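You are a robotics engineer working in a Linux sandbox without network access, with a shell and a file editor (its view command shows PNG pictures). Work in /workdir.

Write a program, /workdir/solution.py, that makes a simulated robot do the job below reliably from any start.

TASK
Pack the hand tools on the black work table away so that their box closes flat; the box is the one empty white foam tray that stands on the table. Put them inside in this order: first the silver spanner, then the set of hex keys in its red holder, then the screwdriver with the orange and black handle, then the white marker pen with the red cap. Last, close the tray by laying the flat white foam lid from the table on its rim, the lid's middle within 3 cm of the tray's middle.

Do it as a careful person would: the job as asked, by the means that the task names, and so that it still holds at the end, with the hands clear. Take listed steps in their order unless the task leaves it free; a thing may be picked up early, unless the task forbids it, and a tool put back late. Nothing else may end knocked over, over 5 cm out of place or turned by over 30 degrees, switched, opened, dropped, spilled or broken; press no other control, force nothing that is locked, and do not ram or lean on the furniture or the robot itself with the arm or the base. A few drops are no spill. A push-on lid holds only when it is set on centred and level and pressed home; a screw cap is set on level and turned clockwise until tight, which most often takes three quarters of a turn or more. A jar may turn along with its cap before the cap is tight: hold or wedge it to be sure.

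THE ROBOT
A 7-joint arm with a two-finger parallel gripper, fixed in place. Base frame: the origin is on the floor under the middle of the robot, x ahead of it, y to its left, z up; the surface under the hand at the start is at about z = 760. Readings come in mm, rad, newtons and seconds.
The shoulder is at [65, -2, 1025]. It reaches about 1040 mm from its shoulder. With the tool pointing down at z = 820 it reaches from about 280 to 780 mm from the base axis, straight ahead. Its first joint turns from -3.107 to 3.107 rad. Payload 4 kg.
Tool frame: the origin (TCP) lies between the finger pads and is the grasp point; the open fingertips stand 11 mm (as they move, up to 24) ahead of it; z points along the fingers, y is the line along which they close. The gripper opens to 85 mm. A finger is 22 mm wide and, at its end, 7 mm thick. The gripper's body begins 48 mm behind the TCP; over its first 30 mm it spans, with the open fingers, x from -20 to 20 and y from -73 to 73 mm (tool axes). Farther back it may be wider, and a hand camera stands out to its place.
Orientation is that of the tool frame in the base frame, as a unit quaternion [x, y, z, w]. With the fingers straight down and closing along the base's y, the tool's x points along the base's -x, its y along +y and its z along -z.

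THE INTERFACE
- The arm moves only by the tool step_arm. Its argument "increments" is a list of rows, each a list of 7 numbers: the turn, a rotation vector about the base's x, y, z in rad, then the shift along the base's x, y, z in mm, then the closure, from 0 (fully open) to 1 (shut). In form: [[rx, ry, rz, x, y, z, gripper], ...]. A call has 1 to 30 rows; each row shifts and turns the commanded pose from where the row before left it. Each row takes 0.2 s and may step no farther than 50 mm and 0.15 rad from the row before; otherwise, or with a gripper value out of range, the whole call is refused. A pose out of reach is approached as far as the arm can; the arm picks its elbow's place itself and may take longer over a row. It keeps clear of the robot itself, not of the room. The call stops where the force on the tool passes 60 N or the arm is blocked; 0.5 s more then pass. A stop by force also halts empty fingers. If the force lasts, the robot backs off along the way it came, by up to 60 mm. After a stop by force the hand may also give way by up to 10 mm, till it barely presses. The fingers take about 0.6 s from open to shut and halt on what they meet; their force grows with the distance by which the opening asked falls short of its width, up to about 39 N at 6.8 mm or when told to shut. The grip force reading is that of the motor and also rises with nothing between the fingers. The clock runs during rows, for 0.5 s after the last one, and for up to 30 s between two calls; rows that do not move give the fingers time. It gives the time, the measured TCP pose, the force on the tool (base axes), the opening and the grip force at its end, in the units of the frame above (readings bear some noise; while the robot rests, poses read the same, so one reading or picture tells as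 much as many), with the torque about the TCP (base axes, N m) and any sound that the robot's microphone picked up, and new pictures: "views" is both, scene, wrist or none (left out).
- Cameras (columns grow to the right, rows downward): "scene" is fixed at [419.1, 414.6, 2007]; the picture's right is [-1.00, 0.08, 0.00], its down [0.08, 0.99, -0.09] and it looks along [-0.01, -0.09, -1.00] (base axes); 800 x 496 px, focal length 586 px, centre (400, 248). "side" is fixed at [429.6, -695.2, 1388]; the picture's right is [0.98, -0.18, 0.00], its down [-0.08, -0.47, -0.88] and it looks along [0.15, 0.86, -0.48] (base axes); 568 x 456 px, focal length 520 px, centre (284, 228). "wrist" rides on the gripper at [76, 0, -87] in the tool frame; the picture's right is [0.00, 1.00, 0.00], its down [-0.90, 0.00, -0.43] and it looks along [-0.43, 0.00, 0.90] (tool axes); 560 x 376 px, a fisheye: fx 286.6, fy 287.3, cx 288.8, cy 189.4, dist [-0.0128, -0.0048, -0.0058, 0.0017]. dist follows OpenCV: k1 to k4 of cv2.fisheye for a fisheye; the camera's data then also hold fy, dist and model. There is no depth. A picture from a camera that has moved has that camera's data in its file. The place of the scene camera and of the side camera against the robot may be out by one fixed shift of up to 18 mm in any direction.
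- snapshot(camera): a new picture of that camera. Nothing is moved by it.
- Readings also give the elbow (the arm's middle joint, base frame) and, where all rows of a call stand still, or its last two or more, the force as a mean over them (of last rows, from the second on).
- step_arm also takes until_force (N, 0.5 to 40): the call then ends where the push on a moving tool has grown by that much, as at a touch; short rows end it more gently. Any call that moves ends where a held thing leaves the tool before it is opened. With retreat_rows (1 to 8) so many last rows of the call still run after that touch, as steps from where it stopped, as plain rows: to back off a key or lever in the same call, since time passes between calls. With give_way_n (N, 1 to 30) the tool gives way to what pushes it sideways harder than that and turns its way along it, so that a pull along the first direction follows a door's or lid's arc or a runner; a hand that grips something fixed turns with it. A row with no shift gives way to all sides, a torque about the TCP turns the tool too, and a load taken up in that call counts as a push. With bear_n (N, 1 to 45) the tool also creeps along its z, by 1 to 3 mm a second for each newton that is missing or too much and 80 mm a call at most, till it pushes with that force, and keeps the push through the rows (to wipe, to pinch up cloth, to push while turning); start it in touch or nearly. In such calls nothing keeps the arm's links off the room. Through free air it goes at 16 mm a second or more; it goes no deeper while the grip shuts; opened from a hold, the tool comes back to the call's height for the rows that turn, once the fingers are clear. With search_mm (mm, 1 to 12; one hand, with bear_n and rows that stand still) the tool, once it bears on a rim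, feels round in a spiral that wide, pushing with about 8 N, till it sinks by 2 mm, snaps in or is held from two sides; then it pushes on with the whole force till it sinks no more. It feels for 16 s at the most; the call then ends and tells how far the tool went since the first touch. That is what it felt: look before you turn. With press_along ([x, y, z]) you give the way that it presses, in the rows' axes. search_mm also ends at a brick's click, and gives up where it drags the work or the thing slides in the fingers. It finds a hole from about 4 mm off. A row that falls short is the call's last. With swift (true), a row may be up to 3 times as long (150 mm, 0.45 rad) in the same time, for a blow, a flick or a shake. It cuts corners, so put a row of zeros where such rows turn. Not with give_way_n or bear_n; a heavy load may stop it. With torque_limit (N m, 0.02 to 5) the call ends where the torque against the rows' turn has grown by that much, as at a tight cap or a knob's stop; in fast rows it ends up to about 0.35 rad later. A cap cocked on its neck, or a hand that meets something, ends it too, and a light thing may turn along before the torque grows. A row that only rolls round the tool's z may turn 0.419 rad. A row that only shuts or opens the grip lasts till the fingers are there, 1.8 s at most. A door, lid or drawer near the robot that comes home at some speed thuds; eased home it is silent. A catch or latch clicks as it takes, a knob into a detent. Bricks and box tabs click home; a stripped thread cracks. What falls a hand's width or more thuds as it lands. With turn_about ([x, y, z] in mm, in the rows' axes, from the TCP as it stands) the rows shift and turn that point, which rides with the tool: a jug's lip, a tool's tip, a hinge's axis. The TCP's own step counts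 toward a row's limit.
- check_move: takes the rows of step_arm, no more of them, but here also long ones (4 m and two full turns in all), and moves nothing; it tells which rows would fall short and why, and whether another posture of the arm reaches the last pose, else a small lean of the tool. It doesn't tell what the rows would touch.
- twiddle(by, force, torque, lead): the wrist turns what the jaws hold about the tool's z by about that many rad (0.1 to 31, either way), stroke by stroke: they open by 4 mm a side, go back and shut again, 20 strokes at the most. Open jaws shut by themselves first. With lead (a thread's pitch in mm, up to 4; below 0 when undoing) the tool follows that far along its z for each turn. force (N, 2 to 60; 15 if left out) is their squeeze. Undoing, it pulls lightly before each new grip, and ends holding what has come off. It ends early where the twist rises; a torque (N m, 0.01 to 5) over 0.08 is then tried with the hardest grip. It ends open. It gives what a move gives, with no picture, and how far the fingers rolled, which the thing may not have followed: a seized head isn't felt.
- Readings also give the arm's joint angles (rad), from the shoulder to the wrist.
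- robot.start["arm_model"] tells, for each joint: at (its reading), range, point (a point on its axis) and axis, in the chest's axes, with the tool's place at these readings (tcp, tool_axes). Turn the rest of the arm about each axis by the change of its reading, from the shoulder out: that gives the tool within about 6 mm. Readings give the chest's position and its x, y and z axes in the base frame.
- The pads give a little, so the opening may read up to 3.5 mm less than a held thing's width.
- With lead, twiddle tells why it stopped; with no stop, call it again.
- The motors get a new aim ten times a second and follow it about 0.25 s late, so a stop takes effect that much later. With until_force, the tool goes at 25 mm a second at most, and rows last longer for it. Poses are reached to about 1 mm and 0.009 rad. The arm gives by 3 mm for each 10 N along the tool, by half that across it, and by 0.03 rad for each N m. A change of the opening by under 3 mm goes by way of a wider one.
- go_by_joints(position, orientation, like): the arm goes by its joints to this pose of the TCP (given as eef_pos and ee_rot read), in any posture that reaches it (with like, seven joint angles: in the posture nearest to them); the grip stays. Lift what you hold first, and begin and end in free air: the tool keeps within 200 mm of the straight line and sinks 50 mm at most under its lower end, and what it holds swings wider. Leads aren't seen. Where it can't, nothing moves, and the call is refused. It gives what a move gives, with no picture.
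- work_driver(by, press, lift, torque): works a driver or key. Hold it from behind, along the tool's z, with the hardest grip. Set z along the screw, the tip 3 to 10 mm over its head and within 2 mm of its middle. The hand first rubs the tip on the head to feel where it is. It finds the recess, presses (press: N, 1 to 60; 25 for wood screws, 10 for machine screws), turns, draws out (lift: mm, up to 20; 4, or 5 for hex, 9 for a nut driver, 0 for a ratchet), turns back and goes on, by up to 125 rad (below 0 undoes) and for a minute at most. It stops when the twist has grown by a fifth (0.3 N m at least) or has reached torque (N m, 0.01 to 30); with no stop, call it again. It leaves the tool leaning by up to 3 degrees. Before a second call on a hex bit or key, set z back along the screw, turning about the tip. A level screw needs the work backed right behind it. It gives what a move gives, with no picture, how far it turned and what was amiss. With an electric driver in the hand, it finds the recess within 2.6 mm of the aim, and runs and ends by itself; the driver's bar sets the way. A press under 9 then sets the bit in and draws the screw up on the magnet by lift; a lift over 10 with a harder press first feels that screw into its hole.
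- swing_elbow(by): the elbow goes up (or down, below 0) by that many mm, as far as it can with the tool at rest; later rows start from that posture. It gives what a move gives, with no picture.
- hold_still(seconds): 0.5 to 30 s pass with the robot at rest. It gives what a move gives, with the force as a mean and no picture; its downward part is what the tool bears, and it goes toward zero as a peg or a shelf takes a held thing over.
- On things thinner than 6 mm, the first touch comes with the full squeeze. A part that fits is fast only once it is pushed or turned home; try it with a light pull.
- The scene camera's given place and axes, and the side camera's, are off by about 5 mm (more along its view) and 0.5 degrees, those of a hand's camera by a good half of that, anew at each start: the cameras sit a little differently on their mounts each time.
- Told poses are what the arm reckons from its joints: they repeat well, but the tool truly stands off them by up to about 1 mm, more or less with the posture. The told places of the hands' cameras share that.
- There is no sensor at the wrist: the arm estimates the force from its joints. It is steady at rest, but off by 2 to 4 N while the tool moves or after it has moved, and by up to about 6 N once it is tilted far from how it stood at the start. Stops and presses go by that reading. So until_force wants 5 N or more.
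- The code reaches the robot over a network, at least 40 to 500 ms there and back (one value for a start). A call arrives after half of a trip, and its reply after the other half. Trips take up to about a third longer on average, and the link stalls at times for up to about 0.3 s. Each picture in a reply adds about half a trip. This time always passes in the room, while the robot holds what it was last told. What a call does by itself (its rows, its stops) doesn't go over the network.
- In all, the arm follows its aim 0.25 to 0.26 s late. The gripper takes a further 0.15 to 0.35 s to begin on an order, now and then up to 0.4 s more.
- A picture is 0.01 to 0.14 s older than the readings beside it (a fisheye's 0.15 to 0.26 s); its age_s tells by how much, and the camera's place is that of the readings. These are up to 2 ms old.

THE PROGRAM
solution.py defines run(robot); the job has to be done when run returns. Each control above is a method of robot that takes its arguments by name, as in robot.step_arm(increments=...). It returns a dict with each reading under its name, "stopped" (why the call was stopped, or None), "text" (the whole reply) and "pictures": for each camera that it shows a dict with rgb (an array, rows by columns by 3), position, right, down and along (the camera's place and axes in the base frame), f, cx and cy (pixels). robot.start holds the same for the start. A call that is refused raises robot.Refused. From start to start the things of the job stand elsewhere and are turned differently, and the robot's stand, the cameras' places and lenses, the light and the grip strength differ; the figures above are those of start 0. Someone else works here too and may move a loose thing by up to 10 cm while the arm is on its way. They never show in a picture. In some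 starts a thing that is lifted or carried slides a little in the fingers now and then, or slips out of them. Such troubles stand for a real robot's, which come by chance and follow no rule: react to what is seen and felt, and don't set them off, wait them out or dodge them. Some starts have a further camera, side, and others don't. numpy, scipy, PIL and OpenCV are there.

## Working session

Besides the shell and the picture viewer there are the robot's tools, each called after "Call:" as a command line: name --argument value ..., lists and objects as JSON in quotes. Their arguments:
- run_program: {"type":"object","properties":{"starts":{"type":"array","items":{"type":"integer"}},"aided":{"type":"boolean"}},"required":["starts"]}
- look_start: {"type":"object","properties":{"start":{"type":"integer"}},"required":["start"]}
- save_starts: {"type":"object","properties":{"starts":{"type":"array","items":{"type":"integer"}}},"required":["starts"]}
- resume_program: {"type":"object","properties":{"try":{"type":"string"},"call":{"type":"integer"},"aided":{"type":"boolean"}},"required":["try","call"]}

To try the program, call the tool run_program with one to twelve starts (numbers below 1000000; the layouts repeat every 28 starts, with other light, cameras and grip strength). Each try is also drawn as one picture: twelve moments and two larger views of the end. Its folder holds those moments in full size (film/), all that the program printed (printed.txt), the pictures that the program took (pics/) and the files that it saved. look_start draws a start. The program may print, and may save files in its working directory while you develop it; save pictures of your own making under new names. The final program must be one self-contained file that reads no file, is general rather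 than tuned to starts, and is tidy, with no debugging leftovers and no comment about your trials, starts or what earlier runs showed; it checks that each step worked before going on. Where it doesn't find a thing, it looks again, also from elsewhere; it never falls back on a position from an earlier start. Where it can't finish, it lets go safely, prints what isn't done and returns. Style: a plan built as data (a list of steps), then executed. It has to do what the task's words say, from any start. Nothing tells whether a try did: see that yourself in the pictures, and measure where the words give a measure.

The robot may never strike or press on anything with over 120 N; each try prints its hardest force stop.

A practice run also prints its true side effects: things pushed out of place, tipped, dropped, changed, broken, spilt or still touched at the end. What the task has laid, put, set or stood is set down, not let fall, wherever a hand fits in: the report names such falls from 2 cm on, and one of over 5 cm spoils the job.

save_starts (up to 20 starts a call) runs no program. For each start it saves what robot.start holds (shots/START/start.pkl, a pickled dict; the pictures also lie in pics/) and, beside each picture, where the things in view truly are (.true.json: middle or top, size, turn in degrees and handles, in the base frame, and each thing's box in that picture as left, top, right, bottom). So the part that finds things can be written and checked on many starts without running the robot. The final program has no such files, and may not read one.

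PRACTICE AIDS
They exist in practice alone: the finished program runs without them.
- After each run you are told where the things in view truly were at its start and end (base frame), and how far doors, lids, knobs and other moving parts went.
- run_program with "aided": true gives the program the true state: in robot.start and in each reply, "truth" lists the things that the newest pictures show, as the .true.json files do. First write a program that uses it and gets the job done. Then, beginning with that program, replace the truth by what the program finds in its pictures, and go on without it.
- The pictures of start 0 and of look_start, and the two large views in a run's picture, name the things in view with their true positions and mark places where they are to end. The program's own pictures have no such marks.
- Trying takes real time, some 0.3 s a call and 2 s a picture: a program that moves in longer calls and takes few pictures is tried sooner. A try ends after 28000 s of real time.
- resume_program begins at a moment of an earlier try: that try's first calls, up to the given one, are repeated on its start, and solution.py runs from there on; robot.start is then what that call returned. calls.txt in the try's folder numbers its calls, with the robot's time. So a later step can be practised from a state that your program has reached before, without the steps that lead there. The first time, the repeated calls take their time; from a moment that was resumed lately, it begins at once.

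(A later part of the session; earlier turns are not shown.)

```bash
cd /workdir && cat src/d_arm.py src/x_collect.py src/z_dev.py; cat tr.py vw.py mont.py geo.py t2.py
```

```text
# ---------------------------------------------------------------- moving

FINGERS_DOWN = np.diag([1.0, -1.0, -1.0])
CAMERA_ON_TOOL = np.array([76.0, 0.0, -87.0])
SIGHT_ON_TOOL = np.array([-0.3, 0.0, 0.954])    # a line of sight that passes clear of the fingers
TRAVEL_Z = TABLE_Z + TRAY_RIM + 60


def downward(yaw, pitch=0.0):
    """Fingers down with the tool's x along yaw, then leant towards that x by pitch."""
    return turn(UP, yaw) @ turn((0, -1, 0), pitch) @ FINGERS_DOWN


def blend(first, second, share):
    return Rotation.from_rotvec(share * Rotation.from_matrix(second @ first.T).as_rotvec()).as_matrix() @ first


def angle_between(first, second):
    return Rotation.from_matrix(second @ first.T).magnitude()


class Arm:
    """Moves of the real arm, each checked against its readings."""

    def __init__(self, robot):
        self.robot = robot
        self.model = Kinematics(robot.start)
        self.opening = min(robot.start["gripper_width"], FULL_OPEN)
        self.note(robot.start)

    def note(self, reading):
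        self.reading = reading
        self.pos = np.array(reading["eef_pos"], float)
        self.rot = Rotation.from_quat(reading["ee_rot"]).as_matrix()
        self.joints = np.array(reading["joint angles"], float)
        self.width = reading["gripper_width"]

    def view(self, camera):
        if camera == "wrist":
            self.send([[0.0] * 6])
        return View(self.robot.snapshot(camera=camera)["pictures"][camera], self.reading, self.model)

    def send(self, rows, **options):
        """Run rows of turns and shifts at the present opening; tells whether they were stopped."""
        closure = float(np.clip(1 - self.opening / FULL_OPEN, 0, 1))
        for first in range(0, len(rows), 30):
            batch = [[*map(float, row), closure] for row in rows[first:first + 30]]
            self.note(self.robot.step_arm(increments=batch, **options))
            if self.reading["stopped"]:
                return True
            if "out of reach" in self.reading["text"]:
                break
        return False

    def rows(self, path, step, turn_step=0.12):
        rows, pos, rot = [], self.pos, self.rot
        for next_pos, next_rot in path:
            twist, shift = Rotation.from_matrix(next_rot @ rot.T).as_rotvec(), next_pos - pos
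            count = int(max(np.linalg.norm(shift) / step, np.linalg.norm(twist) / turn_step)) + 1
            rows += [np.append(twist, shift) / count] * count
            pos, rot = next_pos, next_rot
        return rows

    def is_at(self, pos, rot):
        return np.linalg.norm(pos - self.pos) < 7 and angle_between(self.rot, rot) < 0.05

    def follow(self, path, step=40.0):
        if self.send(self.rows(path, step)):
            raise Setback(f"a move was cut short ({self.reading['stopped']})")
        if not self.is_at(*path[-1]):
            self.send([[0.0] * 6] * 2)
            if not self.is_at(*path[-1]):
                raise Setback("a move fell short")

    def move(self, pos, rot=None, step=40.0):
        self.follow([(pos, self.rot if rot is None else rot)], step)

    def feel(self, pos, rot, force=7.0, step=3.0):
        """Go slowly towards a pose; tells whether something stopped the tool on the way."""
        stopped = self.send(self.rows([(pos, rot)], step), until_force=force)
        if not stopped and not self.is_at(pos, rot):
            raise Setback("a move fell short")
        return stopped

    def grip(self, opening):
        self.opening = opening
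        self.send([[0.0] * 6] * 3)

    def can_follow(self, path):
        """The robot's own verdict on a path."""
        rows = [[*map(float, row), 0.5] for row in self.rows(path, 1000.0, 1.0)]
        return not self.robot.check_move(increments=rows).get("would fall short")

    def predicts_room(self, path):
        """Whether the model follows a path from the present posture with room at the joints."""
        joints = self.joints[None]
        for pos, rot in path:
            joints, miss = self.model.solve(joints, pos, rot, 5)
            if miss[0] > 2 or self.model.margin(joints)[0] < 0.05:
                return False
        return True

    def arc(self, pos, rot):
        """A path round the base to a pose; the tool turns the way that keeps the last joint in range."""
        (bearing0, radius0), (bearing1, radius1) = self.model.polar(self.pos), self.model.polar(pos)
        yaw0, yaw1 = (bearing + wrap(np.arctan2(r[1, 0], r[0, 0]) - bearing)
                      for r, bearing in ((self.rot, bearing0), (rot, bearing1)))
        lean0, lean1 = turn(UP, -yaw0) @ self.rot, turn(UP, -yaw1) @ rot
        count = int(max(np.linalg.norm(pos - self.pos) / 33, (abs(yaw1 - yaw0) + angle_between(lean0, lean1)) / 0.11))
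        path = []
        for share in np.linspace(0, 1, count + 2)[1:]:
            bearing, radius, z, yaw = (a + share * (b - a) for a, b in (
                (bearing0, bearing1), (radius0, radius1), (self.pos[2], pos[2]), (yaw0, yaw1)))
            path.append((at_height(self.model.shoulder[:2] + radius * heading(bearing), z),
                         turn(UP, yaw) @ blend(lean0, lean1, share)))
        return path

    def rise(self, z):
        """Go up to a height, drawing in where the arm would be stretched out."""
        if self.pos[2] < z - 3:
            pos = at_height(self.pos[:2], z)
            inward = at_height(-heading(self.model.polar(self.model.wrist(pos, self.rot))[0]), 0.0)
            while self.model.stretch(pos, self.rot) > 722:
                pos = pos + 3 * inward
            self.move(pos)

    def repose(self, pos, rot, joints):
        """Go to a pose by the joints, in a given posture."""
        self.note(self.robot.go_by_joints(position=pos.tolist(), like=joints.tolist(),
                                          orientation=Rotation.from_matrix(rot).as_quat().tolist()))
        if not self.is_at(pos, rot):
            raise Setback("a move by the joints fell short")

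    def travel(self, pos, rot, then=()):
        """Go above the tray's height to a pose with the fingers down, from which the path `then` can follow."""
        self.rise(TRAVEL_Z)
        path = self.arc(pos, rot)
        elbow_high = self.reading["elbow"][2] > self.model.wrist(self.pos, self.rot)[2] - 60
        if self.rot[2, 2] < -0.5 and elbow_high and self.predicts_room(path + list(then)):
            self.follow(path)
            return
        bearing = self.model.polar(pos)[0]
        if self.rot[2, 2] > -0.5 or np.linalg.norm(pos - self.pos) > 50:
            self.rise(TRAVEL_Z + 90)
            ready = at_height(self.model.shoulder[:2] + 500 * heading(bearing), TRAVEL_Z + 110), downward(bearing, 0.2)
            self.repose(*ready, self.model.posture(ready[0][None], ready[1][None])[0][0])
        path = self.arc(pos, rot)
        if self.predicts_room(path + list(then)):
            self.follow(path)
        else:
            self.repose(pos, rot, self.model.posture(pos[None], rot[None])[0][0])

    def look_at(self, point, distance, twist=0.0):
        """A picture of a point from the hand's camera, from as nearly above it as the arm allows."""
        leans = np.radians(np.arange(-15.0, 62.0, 2.0))
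        rots = turn(UP, self.model.polar(point)[0]) @ turn((0, -1, 0), leans) @ downward(twist)
        sights = rots @ SIGHT_ON_TOOL
        poses = point - distance * sights - rots @ CAMERA_ON_TOOL
        poses[:, 2] = np.maximum(poses[:, 2], TRAVEL_Z)
        joints, miss = self.model.posture(poses, rots)
        fine = (miss < 2) & (self.model.margin(joints) > 0.2) & (self.model.stretch(poses, rots) < 705)
        if not fine.any():
            raise Setback("a thing lies beyond the arm's reach")
        best = np.argmin(np.where(fine, sights[:, 2], 1))
        self.opening = FULL_OPEN
        self.travel(poses[best], rots[best])
        return self.view("wrist")


def run(robot):
    a=Arm(robot);T=robot.T
    a.look_at(np.array(T['rim of the white tray'][:3]),340);a.view('scene')
    a.look_at(np.array(T['foam lid'][:3]),400)
    for n in ('marker pen','cross screwdriver','hex key set','spanner'):
        a.look_at(np.array(T[n][:3])+np.random.uniform(-15,15,3)*[1,1,0],280)


# ---- development wrapper
import sys, json
class Spy:
    def __init__(s,robot):
        s.r=robot;s.start=robot.start;s.Refused=robot.Refused;s.n=0;s.T={};s.see(robot.start)
    def see(s,r):
        for t in r.get('truth') or []:
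            c=t.get('centre',t.get('top'));n=t['name'];st=(*c,t.get('yaw',0),t.get('tilt',0))
            if n in('tray near','white tray'):continue
            if n not in s.T or np.abs(np.subtract(st,s.T[n])).max()>1.5:
                s.T[n]=st;print('      TRUE',n[:12],[int(x) for x in st])
    def __getattr__(s,name):
        def f(**k):
            s.n+=1
            try: r=getattr(s.r,name)(**k)
            except s.Refused as e:
                print('  ',s.n,name,'REFUSED',e);raise
            if name=='snapshot': print('  ',s.n,'snap',k['camera'])
            elif name=='check_move': print('  ',s.n,'check',r['text'][:200])
            else:
                ex=[l[:130] for l in r['text'].split('\n') if l.split(':')[0] not in('time','eef_pos','ee_rot','wrist_force','torque','gripper_width','grip_force','joint angles','elbow','chest position','chest axes') and not l.startswith(('joints allow','stopped','mean','force, mean','wrist_force'))]
                print('  ',s.n,name[:4],len(k.get('increments',[])),'uf' if 'until_force' in k else '',r['time'],r['eef_pos'],'F',[round(x) for x in r['wrist_force']],'w',r['gripper_width'],round(r['grip_force']),'q',' '.join('%.1f'%x for x in r['joint angles']),(r['stopped'] or '')[:70],*ex)
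            s.see(r);return r
        return f
_view=Arm.view
def _v(self,camera):
    v=_view(self,camera);import pickle
    p=dict(v.camera);p['rgb']=cv2.imencode('.jpg',p['rgb'],[cv2.IMWRITE_JPEG_QUALITY,98,cv2.IMWRITE_JPEG_SAMPLING_FACTOR,0x111111])[1]
    with open('views.pkl','ab') as f: pickle.dump((self.robot.n,camera,p,{k:x for k,x in self.reading.items() if k not in('pictures','truth')},dict(self.robot.T)),f)
    return v
Arm.view=_v
_run=run
def run(robot):
    out=sys.stdout;sys.stdout=open('log.txt','w',buffering=1);np.set_printoptions(precision=2,suppress=True)
    try:_run(Spy(robot))
    finally:sys.stdout=out
import json,pickle,glob,numpy as np
def truth(s):
    T={}
    for f in glob.glob(f'shots/{s}/pics/*.true.json'):
        for t in json.load(open(f))['things']: T[t['name']]=t
    return T
def start(s): return pickle.load(open(f'shots/{s}/start.pkl','rb'))
if __name__=='__main__':
  names=set()
  for s in range(40):
    T=truth(s);d=start(s);names|=set(T)
    a=np.radians(T['foam lid']['yaw']);R=np.array([[np.cos(a),np.sin(a)],[-np.sin(a),np.cos(a)]])
    print(s,T['foam lid']['yaw'],' | '.join(f"{n[:4]} {(R@np.array(t.get('centre',t.get('top'))[:2])).round().astype(int).tolist()} {int((t.get('yaw',np.nan)-np.degrees(a)+90)%180-90) if 'yaw' in t else None}" for n,t in sorted(T.items()) if n not in('white tray','tray near')))
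  print(names); print(truth(20)); print(truth(1))
import pickle,cv2,numpy as np
def views(d):
    out=[]
    try:f=open(d+'/views.pkl','rb')
    except: return out
    while True:
        try:n,c,p,r,T=pickle.load(f)
        except EOFError:return out
        p['rgb']=cv2.imdecode(p['rgb'],1);out.append((n,c,p,r,T))
if __name__=='__main__':
    import sys;from mont import *
    ims=[]
    for a in sys.argv[1:]:
        d,_,ns=a.partition(':')
        for n,c,p,r,T in views('runs/'+d):
            if (ns=='' and c=='wrist') or str(n) in ns.split(','): ims.append(lab(p['rgb'] if c=='wrist' else cv2.resize(p['rgb'],(560,347),interpolation=cv2.INTER_AREA),n))
    save('v/a.png',mont(ims,3 if len(ims)<10 else 4,1 if len(ims)<10 else .75))
import pickle,cv2,numpy as np,sys
def mont(ims,cols,scale=1):
    ims=[cv2.resize(i,None,fx=scale,fy=scale,interpolation=cv2.INTER_AREA if scale<1 else cv2.INTER_CUBIC) for i in ims]
    h=max(i.shape[0] for i in ims);w=max(i.shape[1] for i in ims)
    rows=(len(ims)+cols-1)//cols
    M=np.zeros((rows*h,cols*w,3),np.uint8)
    for k,i in enumerate(ims):
        if i.ndim==2:i=np.dstack([i]*3)
        M[k//cols*h:k//cols*h+i.shape[0],k%cols*w:k%cols*w+i.shape[1]]=i
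    return M
def save(n,M): cv2.imwrite(n,M[...,::-1])
def lab(im,t):
    im=np.ascontiguousarray(im).copy();cv2.putText(im,str(t),(5,25),0,0.9,(255,255,0),2);return im
if __name__=='__main__':
  for j in range(3):
    ims=[lab(pickle.load(open(f'shots/{s}/start.pkl','rb'))['pictures']['scene']['rgb'],s) for s in range(j*12,j*12+12)]
    save(f'v/sc{j}.png',mont(ims,3,0.75))
import numpy as np,cv2
def project(p,P):
    d=np.asarray(P,float)-p['position']
    x,y,z=d@p['right'],d@p['down'],d@p['along']
    if p.get('model')=='fisheye':
        r=np.hypot(x,y)+1e-9;t=np.arctan2(r,z);k=p['dist'];t2=t*t
        td=t*(1+t2*(k[0]+t2*(k[1]+t2*(k[2]+t2*k[3]))))
        return np.stack([p['cx']+p['f']*td*x/r,p['cy']+p['fy']*td*y/r],-1)
    return np.stack([p['cx']+p['f']*x/z,p['cy']+p.get('fy',p['f'])*y/z],-1)
def ortho(p,a,u0,u1,v0,v1,z,res):
    U,V=np.meshgrid(np.arange(u0,u1,res),np.arange(v1,v0,-res))
    P=np.stack([U*np.cos(a)-V*np.sin(a),U*np.sin(a)+V*np.cos(a),U*0+z],-1)
    m=project(p,P).astype(np.float32)
    return cv2.remap(p['rgb'],m[...,0],m[...,1],cv2.INTER_CUBIC)
from sol_v import *;from tr import *;import time,sys,glob;from vw import views
N={'spanner':'spanner','hex key set':'hex key set','screwdriver':'cross screwdriver','marker pen':'marker pen'}
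def err(p,t,per=360):
    if p is None: return np.array([999,999,0])
    return np.r_[to_local(np.array([t[0],t[1],np.radians(t[3])]),p[:2]),wrap(np.degrees(p[2])-t[3],per)]
F=lambda e:'%4.1f %4.1f %4.1f'%tuple(e)
k=Kinematics(start(0))
if __name__=='__main__':
 for d in sorted(glob.glob('runs/006*')):
    V=[(View(p,r,k),T) for n,c,p,r,T in views(d) if c=='wrist'];T=V[0][1];V=[v for v,_ in V]
    t=T['rim of the white tray'];a,fa=find_foam(V[0],860,np.array(t[:2]),150);a,f=fit_foam(V[0],a,860,765);o=f"{d[-7:]} T {F(err(a,t,180)+[0,0,1.1])} {fa:.2f} {f:.2f}"
    t=T['foam lid'];a,fa=find_foam(V[1],785,np.array(t[:2]),150);a,f=fit_foam(V[1],a,780,763);o+=f" L {F(err(a,t,180))} {fa:.2f} {f:.2f}"
    e=find_edge(np.concatenate([floor_border(v) for v in V]));o+=f" E {np.hypot(*e[:2]):.0f} {np.degrees(e[2]):.1f}"
    for tool,v in zip(TOOLS[::-1],V[2:]):
        t=T[N[tool.name]];p,f=find_tool(TopView(v,t,260,760+tool.height/2,1.5),tool,lambda xy:xy[:,0]<1e9);o+=f" | {F(err(p,t,180))} {f:.2f}"
    print(o)
 good={t.name:[] for t in TOOLS};bad={t.name:[] for t in TOOLS}
 for s in range(40):
    d=start(s);T={n:(*t.get('centre',t.get('top')),t.get('yaw',0)) for n,t in truth(s).items()};v=View(d['pictures']['scene'],d,k)
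    top=TopView(v,(350,200),750,772,2.5);t=T['tray near'];a=np.array([t[0],t[1],np.radians(t[3])])
    for t in TOOLS:
        al=lambda xy:(np.hypot(*xy.T)<950)&(outside(to_local(a,xy),FOAM_HALF)>0)
        p,f=find_tool(top,t,al);tt=T[N[t.name]]
        if np.hypot(*err(p,tt)[:2])<45: good[t.name].append(round(float(f),2))
        else: print(s,t.name,'miss',round(f,2))
        p,f=find_tool(top,t,lambda xy:al(xy)&(np.linalg.norm(xy-tt[:2],axis=1)>120));bad[t.name].append(round(float(f),2))
 for n in good:print(n,sorted(good[n])[:8],sorted(bad[n])[-8:])
```

View /workdir/start0/pics/000_scene.png

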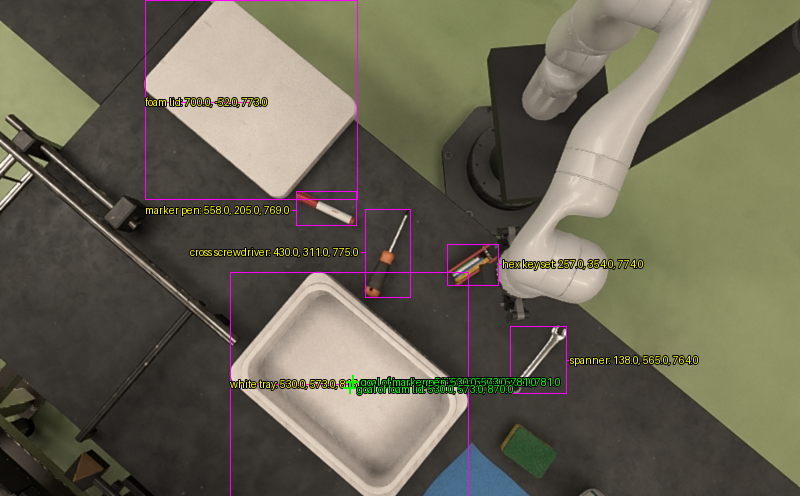

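```bash
cd /workdir && python3 vw.py 006_start24 && python3 tr.py | head -30 | cut -c1-260
```

```text
0 -45.0 cros [84, 524] -73 | foam [532, 458] 0 | hex  [-69, 432] 74 | mark [250, 540] 15 | rim  [-30, 780] 1 | span [-302, 497] -89
1 -45.0 cros [66, 467] -78 | foam [555, 564] 0 | hex  [-229, 460] -83 | mark [185, 561] 28 | rim  [-4, 825] 3 | span [-131, 561] -85
2 -45.0 cros [196, 515] 63 | foam [474, 627] 0 | hex  [-126, 608] -34 | mark [56, 581] -26 | rim  [-93, 832] 2 | span [-296, 429] 55
3 -45.0 cros [37, 510] -33 | foam [584, 512] 0 | hex  [-106, 458] -84 | mark [320, 682] 73 | rim  [37, 837] -77 | span [-285, 463] -19
4 -45.0 cros [90, 500] -90 | foam [337, 478] 0 | hex  [-94, 578] 52 | mark [298, 727] -37 | rim  [19, 780] 1 | span [-181, 402] -44
5 -45.0 cros [15, 517] 79 | foam [518, 610] 0 | hex  [-199, 465] 44 | mark [131, 392] -39 | rim  [-10, 847] -83 | span [-284, 567] 89
6 -45.0 cros [83, 507] -88 | foam [440, 525] 0 | hex  [-233, 549] 32 | mark [-12, 416] 55 | rim  [-20, 795] -1 | span [-388, 514] -58
7 -45.0 cros [25, 390] 15 | foam [467, 637] 0 | hex  [-198, 397] 1 | mark [160, 530] 14 | rim  [-26, 842] -80 | span [-339, 486] -21
8 -45.0 cros [102, 489] -87 | foam [523, 697] 0 | hex  [-284, 513] 0 | mark [215, 559] -83 | rim  [-64, 805] 1 | span [-320, 567] -2
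9 -45.0 cros [33, 509] -85 | foam [383, 505] 0 | hex  [-174, 537] 85 | mark [140, 477] 85 | rim  [-80, 780] 1 | span [-414, 454] 14
10 -45.0 cros [37, 466] 83 | foam [434, 492] 0 | hex  [-41, 433] 82 | mark [146, 395] 5 | rim  [12, 831] 66 | span [-221, 526] 8
11 -45.0 cros [95, 375] 76 | foam [568, 532] 0 | hex  [2, 359] -73 | mark [202, 406] 64 | rim  [-13, 725] 3 | span [-197, 404] 25
12 -45.0 cros [117, 523] -59 | foam [401, 581] 0 | hex  [-24, 409] -71 | mark [337, 387] -12 | rim  [-30, 780] 1 | span [-178, 440] 34
13 -45.0 cros [-31, 511] 89 | foam [598, 517] 0 | hex  [-141, 493] -87 | mark [180, 545] 58 | rim  [-30, 780] 1 | span [-378, 505] -42
14 -45.0 cros [8, 375] -54 | foam [414, 403] 0 | hex  [-286, 439] -82 | mark [164, 554] 82 | rim  [-64, 796] -90 | span [-481, 468] -29
15 -45.0 cros [40, 550] -90 | foam [531, 568] 0 | hex  [-116, 511] 22 | mark [111, 579] 74 | rim  [-37, 871] -3 | span [-205, 429] 8
16 -45.0 cros [-108, 487] 3 | foam [487, 589] 0 | hex  [-136, 385] 48 | mark [150, 361] 22 | rim  [-64, 748] -30 | span [-410, 441] 5
17 -90.0 cros [154, 425] 83 | foam [628, 528] 0 | hex  [-48, 501] -5 | mark [91, 441] 87 | rim  [-30, 730] 1 | span [-431, 372] -76
18 -45.0 cros [-57, 499] -54 | foam [416, 606] 0 | hex  [-276, 542] -82 | mark [148, 412] 46 | rim  [-36, 771] -1 | span [-306, 409] -25
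19 -45.0 cros [77, 449] -58 | foam [554, 510] 0 | hex  [-225, 509] 81 | mark [261, 394] 3 | rim  [35, 845] -39 | span [-355, 412] 34
20 -45.0 cros [68, 479] -80 | foam [517, 521] 0 | hex  [-305, 434] 8 | mark [196, 541] 83 | rim  [-30, 835] 11 | span [-432, 452] -82 | spon [-400, 655] None
21 -45.0 cros [33, 508] 55 | foam [429, 611] 0 | hex  [-80, 549] -90 | mark [170, 517] -62 | rim  [-61, 796] 6 | span [-253, 485] -9
22 -45.0 cros [-4, 497] -7 | foam [388, 479] 0 | hex  [-280, 502] -58 | mark [-57, 426] 2 | rim  [-58, 791] 85 | span [-188, 470] 81 | spon [-400, 605] None
23 -45.0 cros [-16, 445] 64 | foam [532, 481] 0 | hex  [-150, 444] -41 | mark [151, 566] 0 | rim  [-80, 780] 1 | span [-296, 461] -53
24 -45.0 cros [119, 583] -5 | foam [530, 696] 0 | hex  [-197, 605] -14 | mark [248, 425] -18 | rim  [90, 862] -63 | span [-249, 444] 7
25 -45.0 cros [84, 418] 41 | foam [637, 562] 0 | hex  [-94, 394] 17 | mark [230, 483] 88 | rim  [5, 795] 87 | span [-312, 366] -57
26 -45.0 cros [30, 453] 67 | foam [456, 573] 0 | hex  [-310, 584] -83 | mark [206, 478] 67 | rim  [-28, 796] 10 | span [-206, 437] -83
27 -45.0 cros [30, 373] -81 | foam [406, 590] 0 | hex  [-85, 506] -63 | mark [112, 425] 66 | rim  [-30, 730] 1 | span [-221, 399] 1 | spon [-400, 605] None
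28 -45.0 cros [84, 524] -73 | foam [532, 458] 0 | hex  [-69, 432] 74 | mark [250, 540] 15 | rim  [-30, 780] 1 | span [-302, 497] -89
29 -45.0 cros [66, 467] -78 | foam [555, 564] 0 | hex  [-229, 460] -83 | mark [185, 561] 28 | rim  [-4, 825] 3 | span [-131, 561] -85Exception ignored on flushing sys.stdout:
BrokenPipeError: [Errno 32] Broken pipe
```

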